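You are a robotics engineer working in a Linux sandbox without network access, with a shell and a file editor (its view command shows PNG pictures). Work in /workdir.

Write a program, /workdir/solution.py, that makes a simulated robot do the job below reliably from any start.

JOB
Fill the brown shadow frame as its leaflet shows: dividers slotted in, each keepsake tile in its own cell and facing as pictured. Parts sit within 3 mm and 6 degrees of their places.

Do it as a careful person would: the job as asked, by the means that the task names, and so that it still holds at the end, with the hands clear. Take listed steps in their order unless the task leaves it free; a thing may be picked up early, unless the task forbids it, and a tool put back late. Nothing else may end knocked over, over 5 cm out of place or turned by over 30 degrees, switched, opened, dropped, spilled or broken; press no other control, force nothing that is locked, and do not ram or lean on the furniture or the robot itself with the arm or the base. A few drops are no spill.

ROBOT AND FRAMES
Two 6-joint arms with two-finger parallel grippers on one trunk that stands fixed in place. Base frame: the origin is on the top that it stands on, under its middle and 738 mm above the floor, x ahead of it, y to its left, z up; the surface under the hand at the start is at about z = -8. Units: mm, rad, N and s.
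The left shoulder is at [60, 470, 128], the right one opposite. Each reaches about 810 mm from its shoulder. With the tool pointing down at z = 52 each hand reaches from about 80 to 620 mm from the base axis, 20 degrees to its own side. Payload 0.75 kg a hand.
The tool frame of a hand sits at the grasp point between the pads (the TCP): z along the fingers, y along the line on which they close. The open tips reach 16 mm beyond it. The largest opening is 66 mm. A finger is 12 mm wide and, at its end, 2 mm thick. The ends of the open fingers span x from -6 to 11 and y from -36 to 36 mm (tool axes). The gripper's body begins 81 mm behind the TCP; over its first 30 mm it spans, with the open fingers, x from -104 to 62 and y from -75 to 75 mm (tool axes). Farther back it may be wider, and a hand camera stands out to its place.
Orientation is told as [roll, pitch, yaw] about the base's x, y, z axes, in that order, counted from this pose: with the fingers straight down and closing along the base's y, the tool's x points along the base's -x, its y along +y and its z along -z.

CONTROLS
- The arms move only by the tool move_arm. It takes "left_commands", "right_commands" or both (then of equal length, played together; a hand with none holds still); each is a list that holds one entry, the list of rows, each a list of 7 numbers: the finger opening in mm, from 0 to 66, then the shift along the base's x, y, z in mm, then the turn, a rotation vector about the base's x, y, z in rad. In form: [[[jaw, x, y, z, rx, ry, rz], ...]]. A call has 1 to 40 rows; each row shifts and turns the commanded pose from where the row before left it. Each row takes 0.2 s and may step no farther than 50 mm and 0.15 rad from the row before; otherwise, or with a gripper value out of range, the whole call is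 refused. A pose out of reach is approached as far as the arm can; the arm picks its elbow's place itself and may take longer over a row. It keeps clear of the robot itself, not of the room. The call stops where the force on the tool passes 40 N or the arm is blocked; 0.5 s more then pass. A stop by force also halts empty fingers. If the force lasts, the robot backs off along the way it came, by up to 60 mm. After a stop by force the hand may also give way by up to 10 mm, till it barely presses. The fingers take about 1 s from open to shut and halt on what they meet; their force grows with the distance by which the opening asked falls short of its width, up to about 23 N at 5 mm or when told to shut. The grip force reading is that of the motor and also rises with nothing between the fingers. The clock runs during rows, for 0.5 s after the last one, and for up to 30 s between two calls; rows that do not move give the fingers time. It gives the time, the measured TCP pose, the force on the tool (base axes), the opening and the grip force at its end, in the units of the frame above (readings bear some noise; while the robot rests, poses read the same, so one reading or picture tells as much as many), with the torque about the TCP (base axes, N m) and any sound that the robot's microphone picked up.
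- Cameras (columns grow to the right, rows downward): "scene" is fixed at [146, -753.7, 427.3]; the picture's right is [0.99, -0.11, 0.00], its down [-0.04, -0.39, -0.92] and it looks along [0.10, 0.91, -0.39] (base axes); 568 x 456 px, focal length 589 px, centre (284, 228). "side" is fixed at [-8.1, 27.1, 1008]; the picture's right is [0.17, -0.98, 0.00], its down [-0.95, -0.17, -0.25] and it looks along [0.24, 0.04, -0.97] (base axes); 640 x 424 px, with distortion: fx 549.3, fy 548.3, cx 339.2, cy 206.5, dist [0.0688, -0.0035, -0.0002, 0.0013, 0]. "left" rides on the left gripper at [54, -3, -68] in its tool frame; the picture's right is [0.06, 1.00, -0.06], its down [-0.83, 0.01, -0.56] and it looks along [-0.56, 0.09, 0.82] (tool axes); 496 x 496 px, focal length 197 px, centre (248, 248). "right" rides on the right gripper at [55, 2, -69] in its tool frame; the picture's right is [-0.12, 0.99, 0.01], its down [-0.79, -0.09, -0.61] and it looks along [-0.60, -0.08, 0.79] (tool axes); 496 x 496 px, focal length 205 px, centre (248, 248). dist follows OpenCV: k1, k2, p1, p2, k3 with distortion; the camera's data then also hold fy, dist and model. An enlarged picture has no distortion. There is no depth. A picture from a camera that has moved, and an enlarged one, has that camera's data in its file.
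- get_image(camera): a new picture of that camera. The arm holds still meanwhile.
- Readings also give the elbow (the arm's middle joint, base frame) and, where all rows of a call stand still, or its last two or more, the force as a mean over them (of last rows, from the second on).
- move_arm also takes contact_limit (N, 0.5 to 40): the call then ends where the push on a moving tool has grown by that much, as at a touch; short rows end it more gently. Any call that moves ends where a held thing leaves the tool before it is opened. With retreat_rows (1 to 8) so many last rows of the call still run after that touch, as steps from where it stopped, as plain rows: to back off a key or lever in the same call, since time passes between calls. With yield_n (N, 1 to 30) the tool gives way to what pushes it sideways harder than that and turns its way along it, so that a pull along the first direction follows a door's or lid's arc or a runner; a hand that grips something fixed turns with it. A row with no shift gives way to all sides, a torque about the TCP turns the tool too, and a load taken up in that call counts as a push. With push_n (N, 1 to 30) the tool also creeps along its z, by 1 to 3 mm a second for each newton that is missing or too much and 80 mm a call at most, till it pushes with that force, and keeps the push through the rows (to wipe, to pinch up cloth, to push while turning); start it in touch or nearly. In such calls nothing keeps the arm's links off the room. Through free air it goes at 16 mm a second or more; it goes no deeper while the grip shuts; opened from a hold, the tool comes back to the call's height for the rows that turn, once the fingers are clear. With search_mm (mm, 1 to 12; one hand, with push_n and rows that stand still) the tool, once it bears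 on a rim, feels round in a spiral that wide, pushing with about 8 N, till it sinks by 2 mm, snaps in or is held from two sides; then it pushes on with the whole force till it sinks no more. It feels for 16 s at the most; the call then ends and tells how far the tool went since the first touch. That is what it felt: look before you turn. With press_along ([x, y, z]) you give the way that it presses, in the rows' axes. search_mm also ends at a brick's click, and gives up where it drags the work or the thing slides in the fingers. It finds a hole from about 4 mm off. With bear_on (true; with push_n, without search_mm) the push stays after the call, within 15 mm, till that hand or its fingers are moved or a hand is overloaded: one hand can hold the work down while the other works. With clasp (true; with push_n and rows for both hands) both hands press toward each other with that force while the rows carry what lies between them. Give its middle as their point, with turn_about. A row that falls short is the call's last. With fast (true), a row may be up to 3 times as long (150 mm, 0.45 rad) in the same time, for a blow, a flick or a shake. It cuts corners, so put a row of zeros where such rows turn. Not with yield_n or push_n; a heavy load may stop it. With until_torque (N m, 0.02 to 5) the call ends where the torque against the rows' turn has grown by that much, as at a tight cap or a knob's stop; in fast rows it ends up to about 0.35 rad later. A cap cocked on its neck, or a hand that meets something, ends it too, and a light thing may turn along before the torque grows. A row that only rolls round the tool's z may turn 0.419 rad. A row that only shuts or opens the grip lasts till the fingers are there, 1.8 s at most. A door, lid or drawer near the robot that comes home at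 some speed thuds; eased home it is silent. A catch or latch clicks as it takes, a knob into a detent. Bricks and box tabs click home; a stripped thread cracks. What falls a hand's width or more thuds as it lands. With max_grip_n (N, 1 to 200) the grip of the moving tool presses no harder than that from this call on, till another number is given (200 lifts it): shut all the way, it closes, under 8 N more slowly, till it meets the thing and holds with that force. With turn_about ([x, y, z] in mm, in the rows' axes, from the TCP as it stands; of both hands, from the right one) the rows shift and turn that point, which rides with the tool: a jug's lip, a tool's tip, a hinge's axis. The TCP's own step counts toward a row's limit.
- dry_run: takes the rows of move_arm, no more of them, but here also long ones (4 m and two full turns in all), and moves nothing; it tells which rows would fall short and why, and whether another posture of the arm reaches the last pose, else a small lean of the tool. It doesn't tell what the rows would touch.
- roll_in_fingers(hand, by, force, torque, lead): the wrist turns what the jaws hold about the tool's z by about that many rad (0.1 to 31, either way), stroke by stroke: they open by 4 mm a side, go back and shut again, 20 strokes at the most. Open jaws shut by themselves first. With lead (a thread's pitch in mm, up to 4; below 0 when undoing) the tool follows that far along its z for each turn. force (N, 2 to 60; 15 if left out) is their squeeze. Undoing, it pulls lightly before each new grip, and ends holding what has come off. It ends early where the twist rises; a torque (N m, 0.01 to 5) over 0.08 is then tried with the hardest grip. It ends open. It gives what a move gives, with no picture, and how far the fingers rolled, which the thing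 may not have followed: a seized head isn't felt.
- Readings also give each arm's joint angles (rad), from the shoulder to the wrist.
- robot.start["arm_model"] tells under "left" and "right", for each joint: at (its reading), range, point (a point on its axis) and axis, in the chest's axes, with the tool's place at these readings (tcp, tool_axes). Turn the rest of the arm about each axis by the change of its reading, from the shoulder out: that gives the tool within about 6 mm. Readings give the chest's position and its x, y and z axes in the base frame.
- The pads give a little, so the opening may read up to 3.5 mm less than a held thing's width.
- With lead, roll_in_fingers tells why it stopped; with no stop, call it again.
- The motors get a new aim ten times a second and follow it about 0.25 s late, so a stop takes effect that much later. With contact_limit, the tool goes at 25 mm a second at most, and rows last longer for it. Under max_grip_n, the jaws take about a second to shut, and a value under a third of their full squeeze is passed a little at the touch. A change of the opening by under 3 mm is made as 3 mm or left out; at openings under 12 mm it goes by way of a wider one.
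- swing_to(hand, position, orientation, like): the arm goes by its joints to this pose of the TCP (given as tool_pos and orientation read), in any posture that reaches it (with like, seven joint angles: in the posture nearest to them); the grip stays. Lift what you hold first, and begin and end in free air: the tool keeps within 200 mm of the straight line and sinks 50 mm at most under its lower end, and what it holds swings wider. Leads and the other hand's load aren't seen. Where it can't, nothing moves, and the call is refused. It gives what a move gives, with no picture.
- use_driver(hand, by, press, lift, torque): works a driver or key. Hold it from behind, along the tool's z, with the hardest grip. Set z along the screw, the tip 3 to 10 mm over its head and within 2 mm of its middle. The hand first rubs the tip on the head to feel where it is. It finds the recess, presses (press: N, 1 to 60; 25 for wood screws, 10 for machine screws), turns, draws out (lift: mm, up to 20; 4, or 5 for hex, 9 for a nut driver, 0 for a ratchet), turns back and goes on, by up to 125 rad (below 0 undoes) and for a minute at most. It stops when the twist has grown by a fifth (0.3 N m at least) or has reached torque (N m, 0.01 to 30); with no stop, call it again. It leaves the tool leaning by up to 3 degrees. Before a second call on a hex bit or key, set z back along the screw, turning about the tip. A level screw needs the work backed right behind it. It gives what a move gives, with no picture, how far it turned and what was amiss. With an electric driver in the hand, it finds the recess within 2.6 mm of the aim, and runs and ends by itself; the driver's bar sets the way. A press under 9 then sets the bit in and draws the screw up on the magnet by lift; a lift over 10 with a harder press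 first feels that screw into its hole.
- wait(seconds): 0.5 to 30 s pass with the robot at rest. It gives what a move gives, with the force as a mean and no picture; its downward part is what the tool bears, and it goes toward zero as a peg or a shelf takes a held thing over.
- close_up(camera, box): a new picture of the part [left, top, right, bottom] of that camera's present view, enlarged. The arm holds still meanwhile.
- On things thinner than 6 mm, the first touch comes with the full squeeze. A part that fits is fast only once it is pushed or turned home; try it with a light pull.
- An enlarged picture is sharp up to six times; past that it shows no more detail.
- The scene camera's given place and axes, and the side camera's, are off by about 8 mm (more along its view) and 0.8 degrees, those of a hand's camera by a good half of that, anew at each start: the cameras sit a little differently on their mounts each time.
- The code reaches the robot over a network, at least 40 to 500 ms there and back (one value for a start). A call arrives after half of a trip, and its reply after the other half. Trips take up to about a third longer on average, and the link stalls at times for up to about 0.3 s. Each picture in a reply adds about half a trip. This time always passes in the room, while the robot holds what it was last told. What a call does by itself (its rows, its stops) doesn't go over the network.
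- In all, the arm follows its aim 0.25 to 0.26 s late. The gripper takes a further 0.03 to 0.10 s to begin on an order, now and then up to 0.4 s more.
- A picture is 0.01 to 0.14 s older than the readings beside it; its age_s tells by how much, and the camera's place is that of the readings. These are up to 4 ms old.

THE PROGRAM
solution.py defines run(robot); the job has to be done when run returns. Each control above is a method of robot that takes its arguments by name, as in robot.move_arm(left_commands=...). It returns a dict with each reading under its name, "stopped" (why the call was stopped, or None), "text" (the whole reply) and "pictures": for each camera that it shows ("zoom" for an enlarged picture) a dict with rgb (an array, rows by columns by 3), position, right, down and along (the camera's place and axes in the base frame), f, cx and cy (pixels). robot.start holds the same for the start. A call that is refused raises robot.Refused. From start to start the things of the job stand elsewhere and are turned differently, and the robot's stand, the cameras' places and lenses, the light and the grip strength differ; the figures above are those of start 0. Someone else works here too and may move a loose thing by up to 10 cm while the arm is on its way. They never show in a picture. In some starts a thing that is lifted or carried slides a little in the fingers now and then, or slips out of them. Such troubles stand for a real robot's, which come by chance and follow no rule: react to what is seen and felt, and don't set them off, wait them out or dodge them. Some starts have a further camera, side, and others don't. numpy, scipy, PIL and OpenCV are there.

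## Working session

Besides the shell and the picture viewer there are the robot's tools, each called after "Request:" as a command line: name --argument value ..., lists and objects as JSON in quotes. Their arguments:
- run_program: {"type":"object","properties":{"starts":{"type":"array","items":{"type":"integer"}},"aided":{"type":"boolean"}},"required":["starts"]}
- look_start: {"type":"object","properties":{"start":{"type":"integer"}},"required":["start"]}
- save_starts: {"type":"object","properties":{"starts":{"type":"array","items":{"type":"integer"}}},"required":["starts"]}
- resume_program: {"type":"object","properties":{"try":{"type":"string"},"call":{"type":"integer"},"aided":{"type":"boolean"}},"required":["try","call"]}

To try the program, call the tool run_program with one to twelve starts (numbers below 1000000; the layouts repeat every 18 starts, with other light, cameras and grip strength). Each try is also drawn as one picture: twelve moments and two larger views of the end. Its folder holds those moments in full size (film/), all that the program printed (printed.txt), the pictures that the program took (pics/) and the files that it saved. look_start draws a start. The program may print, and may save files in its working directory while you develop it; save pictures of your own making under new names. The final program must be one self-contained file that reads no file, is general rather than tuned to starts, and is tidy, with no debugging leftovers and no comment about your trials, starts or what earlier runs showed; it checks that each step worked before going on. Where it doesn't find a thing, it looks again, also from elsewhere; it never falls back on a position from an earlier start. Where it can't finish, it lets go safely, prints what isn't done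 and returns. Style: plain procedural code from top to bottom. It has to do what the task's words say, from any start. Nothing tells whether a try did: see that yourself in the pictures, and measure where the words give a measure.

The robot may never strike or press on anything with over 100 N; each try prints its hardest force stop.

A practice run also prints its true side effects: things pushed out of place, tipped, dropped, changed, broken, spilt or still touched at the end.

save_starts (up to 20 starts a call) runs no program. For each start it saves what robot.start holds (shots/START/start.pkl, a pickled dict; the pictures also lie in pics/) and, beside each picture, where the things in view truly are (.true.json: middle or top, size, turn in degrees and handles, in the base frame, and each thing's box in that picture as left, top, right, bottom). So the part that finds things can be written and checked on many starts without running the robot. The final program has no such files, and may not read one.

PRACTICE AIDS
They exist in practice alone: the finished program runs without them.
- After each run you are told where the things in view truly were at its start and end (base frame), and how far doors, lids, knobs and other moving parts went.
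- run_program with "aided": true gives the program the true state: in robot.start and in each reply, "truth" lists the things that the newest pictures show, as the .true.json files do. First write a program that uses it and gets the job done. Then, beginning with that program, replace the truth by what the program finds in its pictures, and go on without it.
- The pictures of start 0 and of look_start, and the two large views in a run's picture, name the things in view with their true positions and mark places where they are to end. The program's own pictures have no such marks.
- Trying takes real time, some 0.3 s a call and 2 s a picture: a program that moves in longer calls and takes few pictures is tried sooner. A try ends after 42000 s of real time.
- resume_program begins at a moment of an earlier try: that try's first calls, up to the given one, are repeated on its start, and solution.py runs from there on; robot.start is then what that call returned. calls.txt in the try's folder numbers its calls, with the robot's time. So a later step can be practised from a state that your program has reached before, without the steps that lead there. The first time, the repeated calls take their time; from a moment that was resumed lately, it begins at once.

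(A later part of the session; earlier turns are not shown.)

View /workdir/v/m.png

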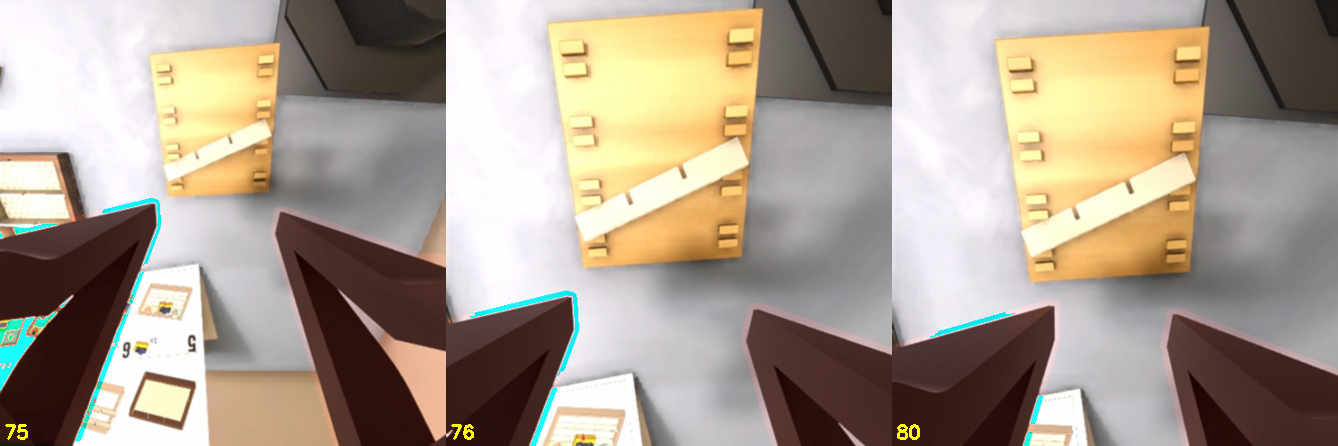

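```bash
cd /workdir && wc -l src/*.py && cat src/10_geometry.py src/20_arm.py src/30_shapes.py
```

```text
   79 src/10_geometry.py
  210 src/20_arm.py
  138 src/30_shapes.py
  242 src/40_vision.py
   83 src/45_scanning.py
   72 src/50_calib.py
   74 src/60_moves.py
  236 src/65_finding.py
  159 src/70_grips.py
  179 src/75_handling.py
  145 src/80_inserting.py
  110 src/90_main.py
 1727 total
"""Fill the shadow frame as its leaflet shows.

The hand cameras find the frame, and each arm is calibrated on it. The leaflet is read, then the long dividers, the
short dividers and the tiles go in. Every part is measured by fitting a model of its edges to pictures: before it is
gripped, in the fingers, over its seat and after it is let go. Units: mm, rad, N.
"""
import itertools

import cv2
import numpy as np
from scipy.optimize import least_squares, linear_sum_assignment
from scipy.spatial.transform import Rotation

# ---------------------------------------------------------------- geometry

DOWN = np.diag([-1.0, 1.0, -1.0])
inv = np.linalg.inv
norm = np.linalg.norm


def rot(vector):
    return cv2.Rodrigues(np.asarray(vector, float))[0]


def rotvec(matrix):
    return Rotation.from_matrix(matrix).as_rotvec()


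def pose(turn, place):
    result = np.eye(4)
    result[:3, :3] = turn
    result[:3, 3] = place
    return result


def shift(x, y, z):
    return pose(np.eye(3), (x, y, z))


def spin(x, y, z):
    return pose(rot((x, y, z)), (0, 0, 0))


def apply(transform, points):
    return np.asarray(points, float) @ transform[:3, :3].T + transform[:3, 3]


def difference(goal, now):
    """The shift and the turn that lead from one pose to another."""
    return np.r_[goal[:3, 3] - now[:3, 3], rotvec(goal[:3, :3] @ now[:3, :3].T)]


def nudged(transform, step, pivot):
    turn = rot(step[3:6])
    return pose(turn, pivot - turn @ pivot + step[:3]) @ transform


def yaw_of(transform):
    return np.arctan2(transform[1, 0], transform[0, 0])


def lean_of(transform):
    return np.arccos(np.clip(transform[2, 2], -1, 1))


def wrapped(angle):
    return (angle + np.pi) % (2 * np.pi) - np.pi


def unit(vector):
    return vector / (norm(vector, axis=-1, keepdims=True) + 1e-12)


def grid(*axes):
    return np.array(list(itertools.product(*axes)), float)


def pointing_down(x, y, z, yaw):
    return pose(rot((0, 0, yaw)) @ DOWN, (x, y, z))
# ---------------------------------------------------------------- arms

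JOINTS = [0, 1, 3, 4, 5, 6]
OPEN, WALL_Y = 66.0, 582.0
SLACK = np.array([0.004, 0.011, 0.008, 0.003, 0.003, 0.006])
STIFFNESS = np.repeat((220e3, 40e3), 3)
# The hand as balls in the tool's frame: x, y, z and radius.
HAND = np.array([(3, 0, 4, 12), (0, 0, -22, 20), (0, 45, -45, 22), (0, -45, -45, 22), (0, 0, -65, 28), (0, 55, -90, 25),
                 (0, -55, -90, 25), (54, 0, -78, 22), (-75, 0, -108, 35), (0, 0, -130, 45), (0, 0, -200, 45)])


def camera_pose(picture):
    axes = np.c_[picture["right"], picture["down"], picture["along"]]
    return pose(Rotation.from_matrix(axes).as_matrix(), picture["position"])


def make_arm(robot, name):
    """All that is known of one arm. "q" are its joints as read, "aim" as commanded; read plus "offset" is true."""
    start = robot.start
    model = start["arm_model"][name]
    chest = pose(Rotation.from_matrix(np.transpose(start["chest axes"])).as_matrix(), start["chest position"])
    home = chest @ pose(Rotation.from_matrix(np.transpose(model["tool_axes"])).as_matrix(), model["tcp"])
    lens = start["pictures"].get(name) or robot.get_image(camera=name)["pictures"][name]
    arm = dict(robot=robot, name=name, side=1 if name == "left" else -1, home=home, lens=lens,
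               zero=np.array(model["at"])[JOINTS], range=np.array(model["range"])[JOINTS],
               points=apply(chest, model["point"])[JOINTS], axes=unit(np.array(model["axis"])[JOINTS] @ chest[:3, :3].T),
               told_mount=inv(home) @ camera_pose(lens), offset=np.zeros(6), jaw=OPEN)
    arm["mount"] = arm["told_mount"]
    take_reading(arm, start)
    reset_aim(arm)
    return arm


def forward(arm, q):
    """The tool's pose at these joint angles, its Jacobian, and the places of the joints."""
    chain = np.eye(4)
    points, axes = np.zeros((2, 6, 3))
    for j, (point, axis) in enumerate(zip(arm["points"], arm["axes"])):
        points[j], axes[j] = apply(chain, point), chain[:3, :3] @ axis
        turn = rot(axis * (q[j] - arm["zero"][j]))
        chain = chain @ pose(turn, point - turn @ point)
    tool = chain @ arm["home"]
    return tool, np.c_[np.cross(axes, tool[:3, 3] - points), axes].T, points


def inverse(arm, goal, q):
    for _ in range(25):
        tool, jacobian, _ = forward(arm, q)
        step = np.linalg.lstsq(jacobian, difference(goal, tool), rcond=None)[0]
        q = q + step * min(1, 0.4 / (np.abs(step).max() + 1e-12))
        if np.abs(step).max() < 1e-6:
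            break
    return q


def elbow_room(arm, q):
    """How far the elbow, swinging round to here, stays from the left base plate's outer side, where a wall may begin."""
    swing = min(q[0], np.pi / 2)
    return WALL_Y - arm["points"][0, 1] - (25 - 300 * np.sin(q[1])) * np.sin(swing) - 25 * abs(np.cos(swing))


def joints_for(arm, goal):
    """The read joint angles that truly bring the tool to a pose, or None where that is not comfortably in reach."""
    out = apply(goal, (0, 0, -200)) - arm["points"][1]
    q = np.array([np.arctan2(out[1], out[0]) * arm["axes"][0, 2], 0.1, 1.6, 0.0, 1.44, 0.0])
    q[5] = wrapped(yaw_of(goal) - yaw_of(forward(arm, q)[0])) * np.sign(forward(arm, q)[1][5, 5])
    q = wrapped(inverse(arm, goal, q))
    reached = np.abs(difference(goal, forward(arm, q)[0])).max() < 1e-3 and q[2] > 0.5 and q[4] > 0.2
    q = q - arm["offset"]
    inside = np.all(q > arm["range"][:, 0] + 0.1) and np.all(q < arm["range"][:, 1] - 0.1)
    return q if reached and inside and elbow_room(arm, q) > 0 else None


def tool_pose(arm):
    return forward(arm, arm["q"] + arm["offset"])[0]


def balls(arm, q):
    """The hand and the links as balls in the base frame."""
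    tool, _, joints = forward(arm, q + arm["offset"])
    links = np.linspace(joints[[1, 2]], joints[[2, 4]], 7).reshape(-1, 3)
    return np.vstack([np.c_[apply(tool, HAND[:, :3]), HAND[:, 3]], np.c_[links, np.full(len(links), 45)]])


def take_reading(arm, reply):
    name = arm["name"]
    turn = Rotation.from_euler("xyz", reply[name + "_orientation"]).as_matrix() @ DOWN
    arm["q"] = inverse(arm, pose(turn, reply[name + "_tool_pos"]), np.array(reply[name + "_joint angles"])[JOINTS])
    arm["opening"] = reply[name + "_opening"]
    arm["force"] = np.array(reply[name + "_force"])


def reset_aim(arm):
    """Count further rows from where the arm now stands, as the robot does after a stop."""
    arm.update(aim=arm["q"], command=forward(arm, arm["q"])[0], sag=np.zeros(6))


def rows_through(arm, aims):
    """The rows that lead through these joint angles, and the pose they end at. The robot rounds rows, so this does too."""
    rows, command = [], arm["command"]
    for q in aims:
        step = difference(forward(arm, q)[0], command)
        step /= max(1, norm(step[:3]) / 49, norm(step[3:]) / 0.148)
        step = np.r_[step[:3].round(1), step[3:].round(4)]
        rows.append([float(arm["jaw"])] + step.tolist())
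        command = nudged(command, step, command[:3, 3])
    return {arm["name"] + "_commands": [rows]}, command


def send(arm, aims, **options):
    """Command a list of joint angles. Tells whether all of them were played."""
    for first in range(0, len(aims), 40):
        part = aims[first:first + 40]
        rows, command = rows_through(arm, part)
        if np.abs(part[-1] - arm["aim"]).max() > 0.15 and "would fall short" in arm["robot"].dry_run(**rows)["text"]:
            log("DRY", arm["robot"].dry_run(**rows)["text"][:300])  # DEV
            reset_aim(arm)
            return False
        reply = arm["robot"].move_arm(**rows, **options)
        for each in (arm, arm["other"]):
            take_reading(each, reply)
        arm["aim"], arm["command"] = part[-1], command
        if "heard" in reply["text"]: log("HEARD", reply["text"].split("heard")[1][:60])  # DEV
        if reply["stopped"] or "out of reach" in reply["text"]:
            log("STOP", reply["stopped"], [l for l in reply["text"].split("\n") if "out of reach" in l])  # DEV
            for each in (arm, arm["other"]):
                reset_aim(each)
            return False
    return True


def line_of_joints(arm, q_from, q_to, pace):
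    """Joint angles, one set a row, that carry the tool along a straight line and ease in and out."""
    a, b = (forward(arm, q + arm["offset"])[0] for q in (q_from, q_to))
    marks = [forward(arm, q)[0] for q in np.linspace(q_from, q_to, 9)]
    turn = 8 * max(norm(difference(v, u)[3:]) for u, v in zip(marks, marks[1:]))
    speeds = np.r_[0.4, np.ones(int(max(norm(b[:3, 3] - a[:3, 3]) / pace, turn / 0.12))), 0.6, 0.3, 0.1]
    line = []
    for part in np.cumsum(speeds) / speeds.sum():
        q = q_from + (q_to - q_from) * part + arm["offset"]
        goal = pose(forward(arm, q)[0][:3, :3], a[:3, 3] + (b[:3, 3] - a[:3, 3]) * part)
        line.append(inverse(arm, goal, q) - arm["offset"])
    return line


def aims_along(arm, q_to, pace):
    """Aims for a straight way: each joint is led by its sag, and by its friction's slack in the way that it turns."""
    line = np.array([arm["q"]] + line_of_joints(arm, arm["q"], q_to, pace))
    ways = np.clip((line[1:] - line[np.maximum(np.arange(len(line) - 1) - 3, 0)]) / 0.004, -1, 1)
    return list(line[1:] + arm["sag"] + ways * SLACK), ways[-1]


def glide(arm, goal, pace=30):
    """Move straight to a pose through free air."""
    q_to = joints_for(arm, goal)
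    if q_to is None:
        return False
    aims, ways = aims_along(arm, q_to, pace)
    done = send(arm, aims + aims[-1:])
    arm["sag"] += done * 0.7 * np.abs(ways) * np.clip(q_to - arm["q"], -0.03, 0.03)
    return done


def descent(arm, goal, drop):
    """The joint angles at a pose and a drop above it, and the way that each joint last turns on coming down."""
    q_to, q_up = (inverse(arm, shift(0, 0, z) @ goal, arm["q"] + arm["offset"]) - arm["offset"] for z in (0, drop))
    return q_to, q_up, np.where(q_to - q_up > -2e-4 * drop, 1, -1)


def lower(arm, goal, shake=0.0):
    """Go on down to a pose just below; shake (rad) rocks the arm meanwhile, to work a part loose that sticks."""
    q_to, _, ways = descent(arm, goal, 8)
    count = int(norm(difference(goal, tool_pose(arm))[:3]) / 2.5) + 2
    aims = list(np.linspace(arm["aim"], q_to + arm["sag"] + ways * SLACK, count + 1)[1:])
    for k in range(16 * (shake > 0)):
        rocking = np.sin(k * np.array([0.9, 0, 0, 1.3, 1.7, 0.7])) * (SLACK + shake * np.array([0.5, 0, 0, 0.5, 1.5, 2]))
        aims.append(q_to + arm["sag"] + ways * SLACK * (0, 1, 1, 0, 0, 0) + rocking)
    return send(arm, aims + [aims[count - 1]])


def settle(arm, goal, points, within, tries):
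    """Bring points that ride with the tool to where they are with the tool at its goal, sideways and in height.

    The hand comes down in the same way each time, so that friction leaves the same miss, which is learnt.
    """
    q_to, q_up, ways = descent(arm, goal, 8)
    for n in range(tries):
        rise, _ = aims_along(arm, q_up, 30)
        back = q_up + arm["sag"] - ways * (SLACK + 0.003)
        down = q_up + np.outer((0, 0.3, 0.6, 0.8, 0.93, 1, 1), q_to - q_up) + arm["sag"] + ways * SLACK
        if not send(arm, rise[:-2] + [back, back] + list(down)):
            return False
        miss = np.abs(apply(tool_pose(arm), points) - apply(goal, points))
        STEPS.append((arm["name"], n, q_to - arm["q"], d6(tool_pose(arm), goal), miss.max(0)))  # DEV
        if norm(miss[:, :2], axis=1).max() < within[0] and miss[:, 2].max() < within[1]:
            return True
        arm["sag"] += max(0.35, 0.85 / (n + 1) ** 0.6) * np.clip(q_to - arm["q"], -0.03, 0.03)
    return False


def bear_down(arm, goal, point, force):
    """Go to a pose, and lead each joint by as much as it gives when a point of the hand presses down with this force."""
    q = inverse(arm, goal, arm["q"] + arm["offset"]) - arm["offset"]
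    load = np.r_[0, 0, -force, np.cross(point - goal[:3, 3], (0, 0, -force))]
    return send(arm, [q + arm["sag"] + load @ forward(arm, q)[1] / STIFFNESS] * 3)


def set_jaw(arm, opening, **options):
    arm["jaw"] = float(np.clip(opening, 0, OPEN))
    return send(arm, [arm["aim"]] * 4, **options)
# ---------------------------------------------------------------- shapes
# A shape is a list of prisms. Sizes are those of a kit whose frame is 184 mm long; the kit's scale is measured.

TABLE, WALNUT, LINING, BIRCH, OAK = (135, 152, 162), (135, 92, 62), (205, 188, 150), (225, 212, 185), (170, 130, 80)
FINGER, PAPER = (22, 28, 32), (230, 230, 220)


def rectangle(x0, x1, y0, y1):
    return np.array([[x0, y0], [x1, y0], [x1, y1], [x0, y1]], float)


def arc(x, y, radius, first=0.0, last=2 * np.pi, count=20):
    angles = np.linspace(first, last, count, endpoint=False)
    return np.c_[x + radius * np.cos(angles), y + radius * np.sin(angles)]


def prism(loops, low, high, cap, side=None, frame=np.eye(4), pitch=1.5):
    """Outlines drawn out along z. "edges" holds points on its edges, each with the edge's direction."""
    start, end, before = (np.vstack([np.roll(loop, k, 0) for loop in loops]) for k in (0, -1, 1))
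    sharp = (unit(end - start) * unit(start - before)).sum(1) < 0.7
    lines = [(np.r_[a, z], np.r_[b, z]) for a, b in zip(start, end) for z in (low, high) if z == high or high - low > 1]
    lines += [(np.r_[a, low], np.r_[a, high]) for a in start[sharp] if high - low > 1]
    edges = []
    for a, b in lines:
        count = max(2, int(norm(b - a) / pitch + 0.37))
        edges += [np.r_[a + (b - a) * (k + 0.5) / count, unit(b - a)] for k in range(count)]
    return {"from": start, "to": end, "z": (low, high), "cap": cap, "side": side or cap, "frame": frame,
            "edges": np.c_[apply(frame, np.array(edges)[:, :3]), np.array(edges)[:, 3:] @ frame[:3, :3].T]}


FILM = 1e-5
ON_EDGE = spin(np.pi / 2, 0, 0)
HALF_TURN = spin(0, 0, np.pi)
RIM, FLOOR, GROOVE_X, GROOVE_Y = 26.6, 5.1, 28.5, 22.5
HALF_LENGTH, DIVIDER_HEIGHT, STAND_HEIGHT = {"long": 86.4, "short": 68.4}, 21.9, 8.0
SLOT_X, SLOT_PITCH, BASE_HEIGHT = 55.0, 40.0, 12.0
BASE_COLOURS = {"spool": (55, 135, 120), "heart": (70, 120, 50), "truck": (185, 145, 30), "star": (42, 68, 118),
                "photo": (200, 130, 125)}
TILE_HEIGHTS = {"spool": 41.0, "heart": 34.0, "truck": 35.5, "star": 34.0, "photo": 34.0}


def frame_shape():
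    x, y, steps = 84.2, 66.2, ((-2.2, 0), (-2.2, 2.8), (2.2, 2.8), (2.2, 0))
    half = [(-x, -y)] + [(g + a, -y - b) for g in (-GROOVE_X, GROOVE_X) for a, b in steps]
    half += [(x, -y)] + [(x + b, g + a) for g in (-GROOVE_Y, GROOVE_Y) for a, b in steps]
    inside = np.vstack([half, np.negative(half)])
    return [prism([rectangle(-91.85, 91.85, -73.87, 73.87), inside], 0, RIM, WALNUT, pitch=2.0),
            prism([inside], FLOOR, FLOOR + FILM, LINING, pitch=2.0)]


def divider_shape(kind):
    """A long divider is notched from above, a short one from below."""
    end, notch, top = HALF_LENGTH[kind], GROOVE_X if kind == "long" else GROOVE_Y, DIVIDER_HEIGHT
    steps = ((2.1, top), (2.1, top / 2), (-2.1, top / 2), (-2.1, top))
    outline = np.array([(-end, top), (-end, 0), (end, 0), (end, top)] + [(g + a, z) for g in (notch, -notch) for a, z in steps])
    return [prism([outline if kind == "long" else outline * (1, -1) + (0, top)], -1.5, 1.5, BIRCH, frame=ON_EDGE)]


def stand_shape():
    blocks = [rectangle(x - 8, x + 8, y + aside - 3.3, y + aside + 3.3)
              for x, y, aside in grid((-SLOT_X, SLOT_X), SLOT_PITCH * np.arange(-1.5, 2), (-5.5, 5.5))]
    return [prism([rectangle(-70, 70, -80, 80)], 0, STAND_HEIGHT, OAK), prism(blocks, STAND_HEIGHT, 16, OAK, pitch=5.0)]


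def tile_shape(kind):
    low, top = BASE_HEIGHT, TILE_HEIGHTS[kind]
    shape = [prism([rectangle(-26.2, 26.2, -20.2, 20.2)], 0, low, BASE_COLOURS[kind])]
    if kind == "spool":
        shape += [prism([arc(0, 0, 11)], z, z + 3.2, (200, 160, 120)) for z in (low, top - 3.2)]
        shape += [prism([arc(0, 0, 9.9)], low + 3.2, top - 3.2, (140, 45, 50))]
    elif kind == "heart":
        lobe = arc(7.5, 5.8, 7.85, -0.8, 3.0, 11)
        shape += [prism([np.vstack([(0, -12.4), lobe, (0, 7.3), lobe[::-1] * (-1, 1)])], low, top, (185, 60, 60))]
    elif kind == "star":
        points = arc(0, 0, 1, 0.5 * np.pi, 2.5 * np.pi, 10) * np.array([16.4, 9.75] * 5)[:, None]
        shape += [prism([points - (0, 1.45)], low, top, (205, 165, 60))]
    elif kind == "photo":
        shape += [prism([rectangle(-16.85, 16.85, -12.85, 12.85)], low, top, (215, 215, 210), (190, 145, 105)),
                  prism([rectangle(-15.7, 15.7, -11.7, 11.7)], top, top + FILM, (80, 80, 80))]
    else:
        shape += [prism([rectangle(-21.8, 21.8, -8.65, 8.65)], 17, 26.6, (50, 65, 100)),
                  prism([rectangle(-9.7, 6.8, -8.65, 8.65)], 26.6, top, (50, 65, 100)),
                  prism([rectangle(8.9, 20.4, -7.2, 7.2)], 26.6, 26.6 + FILM, (40, 40, 42)),
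                  prism([arc(x, low + 5.9, 5.9, count=10) for x in (-13.6, 13.6)], -9.6, 9.6, (30, 30, 30), frame=ON_EDGE)]
    return shape


SHEET, SHEET_HALF = spin(np.pi / 3, 0, 0) @ shift(0, 146, 0), np.array([202.0, 146.0])
PLAN, PLAN_SCALE = SHEET @ shift(146, -85, 0), 0.475


def plan_shape():
    """The leaflet's picture of the filled frame from above, in the frame's own size."""
    return [prism([rectangle(-91.85, 91.85, -73.87, 73.87)], -FILM, 0, (85, 50, 38)),
            prism([rectangle(-83.5, 83.5, -65.5, 65.5)], 0, FILM, (135, 130, 110))]


def leaflet_shape(top):
    """The leaning sheet, up to a height on it, with its last row of drawings as patches; the last one is the plan."""
    (x, y), drawing = SHEET_HALF, np.array([(-42, -15), (22, -36), (44, 12), (-22, 36)])
    return [prism([rectangle(-x, x, -y, top)], -FILM, 0, PAPER, frame=SHEET, pitch=6.0),
            prism([drawing - (292, 0), drawing - (195, 0)], 0, FILM, (165, 150, 130), frame=PLAN, pitch=9.0),
            prism([drawing - (97, 0), rectangle(-43.5, 43.5, -35, 35)], 0, FILM, (115, 100, 80), frame=PLAN, pitch=3.0)]


PAD_X, TIP_Z = 3.7, 16.0


def finger_points(opening, side, back):
    """A finger's inner front, outer front and inner rear corner, so far back from its tip, in the tool's frame."""
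    inner, front = opening / 2 - 0.1 + 0.1 * back, PAD_X + 5 + 0.195 * back
    return np.array([(front, side * inner, TIP_Z - back), (front, side * (inner + 1.7 + 0.34 * back), TIP_Z - back),
                     (PAD_X - 5 - 0.365 * back, side * inner, TIP_Z - back)])


def fingers_shape(opening):
    shape = []
    for side, other in itertools.product((-1, 1), (1, 2)):
        tip, root = finger_points(opening, side, 0), finger_points(opening, side, 30)
        u, v = unit(tip[other] - tip[0]), unit(root[0] - tip[0])
        face = pose(np.c_[u, v, np.cross(u, v)], tip[0])
        outline = apply(inv(face), [tip[0], tip[other], root[other], root[0]])[:, :2]
        shape.append(prism([outline], 0, FILM, FINGER, frame=face, pitch=1.0))
    return shape


SHAPES = {"frame": frame_shape(), "stand": stand_shape(), "plan": plan_shape(), "leaflet": leaflet_shape(SHEET_HALF[1]),
          "leaflet foot": leaflet_shape(-35), **{kind: divider_shape(kind) for kind in HALF_LENGTH},
          **{kind: tile_shape(kind) for kind in BASE_COLOURS}}


def make_thing(kind, where, scale):
    return dict(kind=kind, shape=SHAPES[kind], pose=where, scale=scale)


def backdrop(where, colour):
    """A wide plain surface."""
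    return dict(shape=[prism([rectangle(-400, 400, -400, 400)], -0.2, -0.1, colour, pitch=400)], pose=where, scale=1.0)
```

```bash
cd /workdir && cat src/60_moves.py src/65_finding.py
```

```text
# ---------------------------------------------------------------- moving clear of things

STANDS = np.array([(0, 0, 10, 55), (0, 0, 60, 42)] + [(-10 - 0.42 * h, 0, 100 + h, 24 + 0.2 * h) for h in range(0, 420, 30)]
                  + [(60, y, z, r) for y in (-470, 470) for z, r in ((30, 72), (120, 55))])


def clearance(world, tool):
    """How far the hand, as a set of balls, stays from the robot's own stands and from the leaflet."""
    points = apply(tool, HAND[:, :3])
    gaps = (norm(points[:, None] - STANDS[:, :3], axis=2) - STANDS[:, 3]).min(1)
    if world.get("leaflet"):
        local = apply(inv(world["leaflet"]["pose"] @ SHEET), points)
        outside = np.c_[np.abs(local[:, :2]) - SHEET_HALF - 12, local[:, 2]]
        gaps = np.minimum(gaps, norm(np.maximum(outside, 0), axis=1))
    return (gaps - HAND[:, 3]).min()


def raised(arm, tool, height):
    """The pose at that height or above, moved out from the shoulder or in toward it as far as the arm needs."""
    outward = unit((tool[:3, 3] - arm["points"][1]) * (1, 1, 0))
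    for out in (0, 20, -20, 40, -40, 60, 90, 120):
        goal = shift(*(out * outward + (0, 0, max(0, height - tool[2, 3])))) @ tool
        if joints_for(arm, goal) is not None:
            return goal
    return tool


def gap_between(some, others):
    return (norm(some[:, None, :3] - others[:, :3], axis=2) - some[:, 3:] - others[:, 3]).min()


def arm_room(world, arm, q):
    """What is left of the margins round an arm: to the stands, the leaflet, the wall and the other arm."""
    gap = gap_between(balls(arm, q), balls(arm["other"], arm["other"]["q"]))
    return min(clearance(world, forward(arm, q + arm["offset"])[0]), elbow_room(arm, q) + 12, gap - world["gap"])


def route_room(world, arm, route):
    joints = [arm["q"]] + [joints_for(arm, goal) for goal in route]
    if any(q is None for q in joints):
        return -np.inf
    return min(arm_room(world, arm, q) for a, b in zip(joints, joints[1:]) for q in line_of_joints(arm, a, b, 25))


def travel(world, arm, goal):
    """Rise above the things on the table, go across, by a detour if need be, and come down to the goal."""
    now, height = tool_pose(arm), world["table"] + 105
    up = [raised(arm, now, height)] if now[2, 3] < height - 10 else []
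    down = [raised(arm, goal, height)] if goal[2, 3] < height - 10 else []
    detours = [[pointing_down(x, y * arm["side"], z, 0)] for x, y, z in ((210, 170, height), (230, 200, 250))]
    for detour in [[]] + detours:
        route = up + detour + down + [goal]
        if route_room(world, arm, route) > min(3, arm_room(world, arm, arm["q"]) - 3):
            return all(glide(arm, stop) for stop in route)
    log("no route", arm["name"], now[:3, 3], goal[:3, 3])  # DEV
    return False


def park(world, arm):
    goal = pointing_down(300, 370 * arm["side"], 275, 0)
    return norm(difference(goal, tool_pose(arm))[:3]) < 30 or travel(world, arm, goal)


def visit(world, points, offset, margin=12, arms=None, alone=True):
    """Bring a camera as near as may be to an offset from these points, and take their picture. None if no hand can."""
    target, steps = points.mean(0), (0, -40, 40, -85, 85, -135, 135, -200, 200)
    options = [(arm, target + offset + step) for arm in arms or world["arms"].values() for step in grid(steps, steps, (0, 70))]
    options.sort(key=lambda option: norm(option[1] - target - offset) + 0.2 * norm(option[1] - option[0]["command"][:3, 3]))
    goals = ((arm, facing(arm, eye, target, 0)) for arm, eye in options if eye[1] * arm["side"] > -70)
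    goals = ((arm, goal) for arm, goal in goals if clearance(world, goal) > 15 and joints_for(arm, goal) is not None)
    for arm, goal in itertools.islice(goals, 20):
        if (not alone or park(world, arm["other"])) and travel(world, arm, goal):
            return look(arm, points, margin)
    return None
# ---------------------------------------------------------------- finding the things

ON_TABLE = (4, 4, 1.5, 0.006, 0.006, 0.06)
CELL = np.array([57.1, 45.1])
TABLE_PLACES = grid(np.linspace(50, 490, 4), np.linspace(-370, 370, 6))
TWELVE_TURNS = np.arange(12) * np.pi / 12
SURVEY = [(270, 190, 420, 200), (200, 190, 260, 270), (140, 190, 90, 200), (190, 150, 230, 0)]
USUAL_POSTURES = [(STAND_HEIGHT, False), (0, False), (0, True)]
ALL_POSTURES = USUAL_POSTURES + [(STAND_HEIGHT, True), (16, True), (RIM, True)]


def others_of(world, thing):
    return [other for other in [world["frame"], world["stand"]] + world["loose"] if other and other is not thing]


def lies_over(point, thing, margin):
    """Whether a point lies over the frame or the stand, or within a margin round it."""
    half = corners(dict(thing, pose=np.eye(4))).max(0)
    return bool(np.all(np.abs(apply(inv(thing["pose"]), point))[:2] < half[:2] + margin))


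def square_round(point, half):
    return point + half * grid((-1, 1), (-1, 1), (0,))


def survey(world):
    """Pictures of the whole table from both hands, from other places each time."""
    views, change = [], world["surveys"] % 3
    world["surveys"] += 1
    for arm, (x, y, target_x, target_y) in itertools.product(world["arms"].values(), SURVEY):
        eye = np.array([x + 8 * change, (y - 45 * change) * arm["side"], 370 - 15 * change])
        if park(world, arm["other"]) and travel(world, arm, facing(arm, eye, (target_x, target_y * arm["side"], 0), 0)):
            views.append(look(arm))
    return views


def find_frame(world):
    """Find the frame and calibrate the arms on it. Gives the survey's views as calibrated, or None."""
    views = survey(world)
    for guess in spot(views, make_thing("frame", shift(0, 0, world["table"]), 1.0), TABLE_PLACES, TWELVE_TURNS, 7):
        view = visit(world, square_round(guess["pose"][:3, 3], 150), (-30, 0, 340))
        found = view and locate([view], guess, [], np.repeat((20, 0.08), 3), 60, 0.25)
        log("frame", guess["likeness"], found and found["score"])  # DEV
        if found and found["score"] > 0.7 and found["count"] > 300:
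            world["frame"] = calibrate(world, dict(guess, pose=levelled(world, found["pose"])))
            break
    if not world["frame"]:
        return None
    world["table"], world["scale"] = world["frame"]["pose"][2, 3], world["frame"]["scale"]
    for view in views:
        arm = world["arms"][view["arm"]]
        view["pose"] = forward(arm, view["q"] + arm["offset"])[0] @ arm["mount"]
    return views


def levelled(world, where):
    return shift(*where[:2, 3], world["table"]) @ spin(0, 0, yaw_of(where))


def relocate(world, thing, arms=None):
    """Measure the frame or the stand anew; it may have been pushed aside."""
    for offset in ((-20, 0, 330), (-70, 70, 330), (-70, -70, 330)):
        view = visit(world, square_round(thing["pose"][:3, 3], 190), offset, arms=arms)
        guess = dict(thing, pose=levelled(world, thing["pose"]))
        for guess in distinct(scan(view, guess, [], 120, np.linspace(-0.9, 0.9, 15), 5), 3) if view else []:
            found = locate([view], guess, [], ON_TABLE, 10, 0.1)
            log("relocate", thing["kind"], view["n"], guess["likeness"], found["score"], d6(found["pose"], thing["pose"]))  # DEV
            if found["score"] > 0.5 and found["count"] > 150:
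                thing["pose"] = found["pose"]
                return True
    return False


def find_stand(world, views):
    stand = make_thing("stand", shift(0, 0, world["table"]), world["scale"])
    return next((guess for guess in spot(views, stand, TABLE_PLACES, TWELVE_TURNS, 7) if relocate(world, guess)), None)


def find_leaflet(world, views):
    foot = make_thing("leaflet foot", shift(0, 0, world["table"]), 1.0)
    guesses = spot(views, foot, grid((330, 470), np.linspace(-220, 370, 5)), np.linspace(-2.3, -0.8, 16), 7)
    fits = [locate(views, make_thing("leaflet", guess["pose"], 1.0), [], (15, 15, 2, 0.01, 0.01, 0.1), 45, 0.1) for guess in guesses]
    log("leaflet", [round(found["score"], 2) for found in fits])  # DEV
    return max((found for found in fits if found["score"] > 0.25), key=lambda found: found["score"], default=None)


def tile_top(kind):
    """A grid of points on a tile as seen from straight above, and their colours."""
    eye = np.array([0, 0, 1e5])
    ways = unit(grid(np.arange(-24, 24.1, 0.5), np.arange(-18, 18.1, 0.5), (0,)) - eye)
    depth, colour = cast([make_thing(kind, np.eye(4), 1.0)], eye, ways)
    return (eye + ways * depth[:, None]).reshape(97, 73, 3), colour.reshape(97, 73, 3)


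def same_way(first, second, points):
    """Above 0 where the keepsake faces the same way in two pictures of a tile's top, below 0 where it is turned round."""
    keepsake = np.maximum(points, points[::-1, ::-1])[..., 2] > BASE_HEIGHT + 1
    inner = cv2.erode(keepsake.astype(np.uint8), np.ones((7, 7))) > 0
    a, b = (cv2.GaussianBlur(tones(picture) - tones(picture[::-1, ::-1]), (0, 0), 2) for picture in (first, second))
    return float(unit(a[inner].ravel()) @ unit(b[inner].ravel()))


def read_plan(view, plan):
    """Each tile's place in the frame and its picture, in the leaflet's order: row by row from the top."""
    def drawn(points):
        return sample(view["image"], pixels(view, apply(placement(plan), points * (1, 1, 0))))

    paper = np.median(drawn(grid(range(-80, 81, 8), (-82, 82), (0,))[None])[0], axis=0)
    seats = [shift(*(CELL * (i, j)), FLOOR) for j in (1, 0, -1) for i in (1, 0, -1)]
    costs, readings = np.zeros((len(seats), len(BASE_COLOURS))), {}
    for (row, seat), (column, kind) in itertools.product(enumerate(seats), enumerate(BASE_COLOURS)):
        points, colours = tile_top(kind)
        seat = seat @ HALF_TURN if same_way(drawn(apply(seat, points)), colours, points) < -0.1 else seat
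        picture = drawn(apply(seat, points)) * PAPER / paper
        costs[row, column] = norm(tones(picture) - tones(colours), axis=2).mean()
        readings[row, column] = kind, dict(seat=seat, picture=picture)
    chosen = linear_sum_assignment(costs)
    log("plan", costs[chosen], *[f"{readings[k][0]}{k[0]}/{yaw_of(readings[k][1]['seat']):.0f}" for k in zip(*chosen)])  # DEV
    return dict(readings[key] for key in zip(*chosen)) if costs[chosen].max() < 0.45 else None


def read_leaflet(world):
    """Look closely at the leaflet's picture from above and read it. None if it can't be made out."""
    leaflet = world["leaflet"]["pose"]
    plan = make_thing("plan", leaflet @ PLAN, PLAN_SCALE)
    paper = [backdrop(plan["pose"] @ shift(0, 0, -80), PAPER)]
    for offset in ((0, -200, 220), (70, -220, 170)):
        view = visit(world, corners(plan), leaflet[:3, :3] @ offset, 22)
        found = view and locate([view], plan, paper, (15, 15, 15, 0.1, 0.1, 0.1), 25, 0.06, plan["pose"])
        reading = found and found["score"] > 0.65 and read_plan(view, found)
        if reading:
            return reading
    return None


def spot_tile(world, views, kind):
    return spot(views, make_thing(kind, shift(0, 0, world["table"]), world["scale"]), TABLE_PLACES, TWELVE_TURNS, 2.5)


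def fit_tile(world, view, guess):
    """The tile near a guess in a close view: on the table, or level or askew on the frame or the stand."""
    fixed, place = [world["frame"], world["stand"]], guess["pose"][:3, 3]
    fits, rests = [], (0, 12, RIM) if any(lies_over(place, thing, 25) for thing in fixed) else (0,)
    for rest in rests:
        tile = dict(guess, pose=shift(*place[:2], world["table"] + rest))
        leans = [(0, 0), (0.4, 0), (-0.4, 0), (0, 0.35), (0, -0.35)] if rest == 12 else [(0, 0)]
        for tile, lean in itertools.product(distinct(scan(view, tile, [], 35, np.arange(36) * np.pi / 18, 1.5), 1), leans):
            tile = dict(tile, pose=tile["pose"] @ shift(0, 0, 18) @ spin(*lean, 0) @ shift(0, 0, -18))
            fits.append(locate([view], tile, [], (8, 8, 10, 0.2, 0.2, 0.1) if rest else ON_TABLE, 5, 0.15))
        if fits and fits[0]["score"] > 0.7:
            break
    return max(fits, key=lambda found: found["score"], default=None)


def inspect_tile(world, guess):
    """The tile as measured from close by, facing as the leaflet's picture of it does. None if it isn't there."""
    points, drawn = tile_top(guess["kind"])[0], world["plan"][guess["kind"]]["picture"]
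    best, surest = None, -1
    for offset in ((-50, 0, 255), (-40, 110, 240), (-40, -110, 240)):
        view = visit(world, square_round(middle_of(guess), 42), offset)
        tile = view and fit_tile(world, view, guess)
        log("tile", guess["kind"], view and view["n"], tile and (round(tile["score"], 2), tile["count"], d6(tile["pose"])))  # DEV
        if not tile or tile["score"] < 0.5 or tile["count"] < 80:
            break
        ways = [tile, locate([view], dict(tile, pose=tile["pose"] @ HALF_TURN), [], ON_TABLE, 3, 0.05)]
        tops = [sample(view["image"], pixels(view, apply(placement(way), points))) for way in ways]
        merits = [3 * way["score"] + same_way(top, drawn, points) for way, top in zip(ways, tops)]
        log("  facing", np.array(merits))  # DEV
        if np.ptp(merits) > surest:
            guess = best = ways[int(np.argmax(merits))]
            surest = np.ptp(merits)
        if surest > 0.7 or guess["kind"] == "spool":
            break
    return best


def find_tile(world, kind):
    """Look for a tile where it was last seen, then all over the table."""
    guesses = [thing for thing in world["loose"] if thing["kind"] == kind]
    world["loose"] = [thing for thing in world["loose"] if thing["kind"] != kind]
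    for again in range(3):
        for guess in spot_tile(world, survey(world), kind) if again else guesses:
            tile = inspect_tile(world, make_thing(kind, guess["pose"], world["scale"]))
            if tile:
                world["loose"].append(tile)
                return [tile]
    return []


def dividers_in(world, views, place, postures):
    """The loose dividers that two views show round a place. A posture is a height to rest on, and whether flat or not."""
    scale, frame, stand, found = world["scale"], world["frame"], world["stand"], []
    seen = [divider for rest, flat in postures
            for divider in distinct(stripes(views, np.r_[place[:2], world["table"] + rest * scale], flat, scale), 6)]
    for divider in sorted(seen, key=lambda divider: -divider["likeness"]):
        starts = [divider["pose"]] + [divider["pose"] @ shift(0, 0, DIVIDER_HEIGHT * scale) @ spin(np.pi, 0, 0)] * is_flat(divider)
        middle, lifted = middle_of(divider), divider["pose"][2, 3] > world["table"] + 4
        if is_flat(divider):
            borne = lifted == any(lies_over(middle, thing, 40 * lifted) for thing in (stand, frame))
        else:
            borne = lifted == lies_over(middle, stand, 1) and not lies_over(middle, frame, 3)
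        if not borne or any(same_place(divider, other) for other in found):
            continue
        axes = shift(*middle_of(divider)) @ spin(0, 0, yaw_of(divider["pose"]))
        doubt = (4, 4, 3, 0.04, 0.04 if is_flat(divider) else 0.01, 0.05)
        if is_flat(divider) and lifted:
            starts = [axes @ spin(roll, 0, 0) @ inv(axes) @ start for start in starts for roll in (0, -0.35, 0.35)]
            doubt = (4, 4, 5, 0.15, 0.08, 0.05)
        best = max((locate(views, dict(divider, pose=start), [stand, frame] + found, doubt, (8, 2), 0.01, axes) for start in starts),
                   key=lambda fitted: fitted["score"])
        log("  divider", best["kind"], is_flat(best), round(best["likeness"]), round(best["score"], 2), best["count"], middle_of(best))  # DEV
        if best["score"] > 0.5 and best["count"] > 150:
            found.append(best)
    return found


def find_dividers(world, kind):
    """The loose dividers of a kind. It looks where one was let go or lost; while none is known, at the stand and elsewhere."""
    def known(sure):
        return [thing for thing in world["loose"] if thing["kind"] == kind and thing["sure"] == sure]

    lost = [middle_of(thing)[:2] for thing in known(False)]
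    if lost:
        relocate(world, world["stand"])
    places = lost + [world["stand"]["pose"][:2, 3], world["frame"]["pose"][:2, 3]] + list(grid((130, 330), (340, 170, 0, -200)))
    for number, place in enumerate(places):
        if number >= len(lost) and known(True):
            break
        area = square_round(np.r_[place, world["table"] + 15], 135)
        views = [visit(world, area, offset, 0) for offset in ((-70, -25, 300), (70, 25, 300))]
        if all(views):
            found = dividers_in(world, views, place, ALL_POSTURES if lost or number else USUAL_POSTURES)
            elsewhere = [thing for thing in world["loose"] if thing["kind"] in BASE_COLOURS or (
                norm(middle_of(thing)[:2] - place) > 90 and not any(same_place(thing, other) for other in found))]
            world["loose"] = elsewhere + [dict(divider, sure=True) for divider in found]
    return known(True)
```

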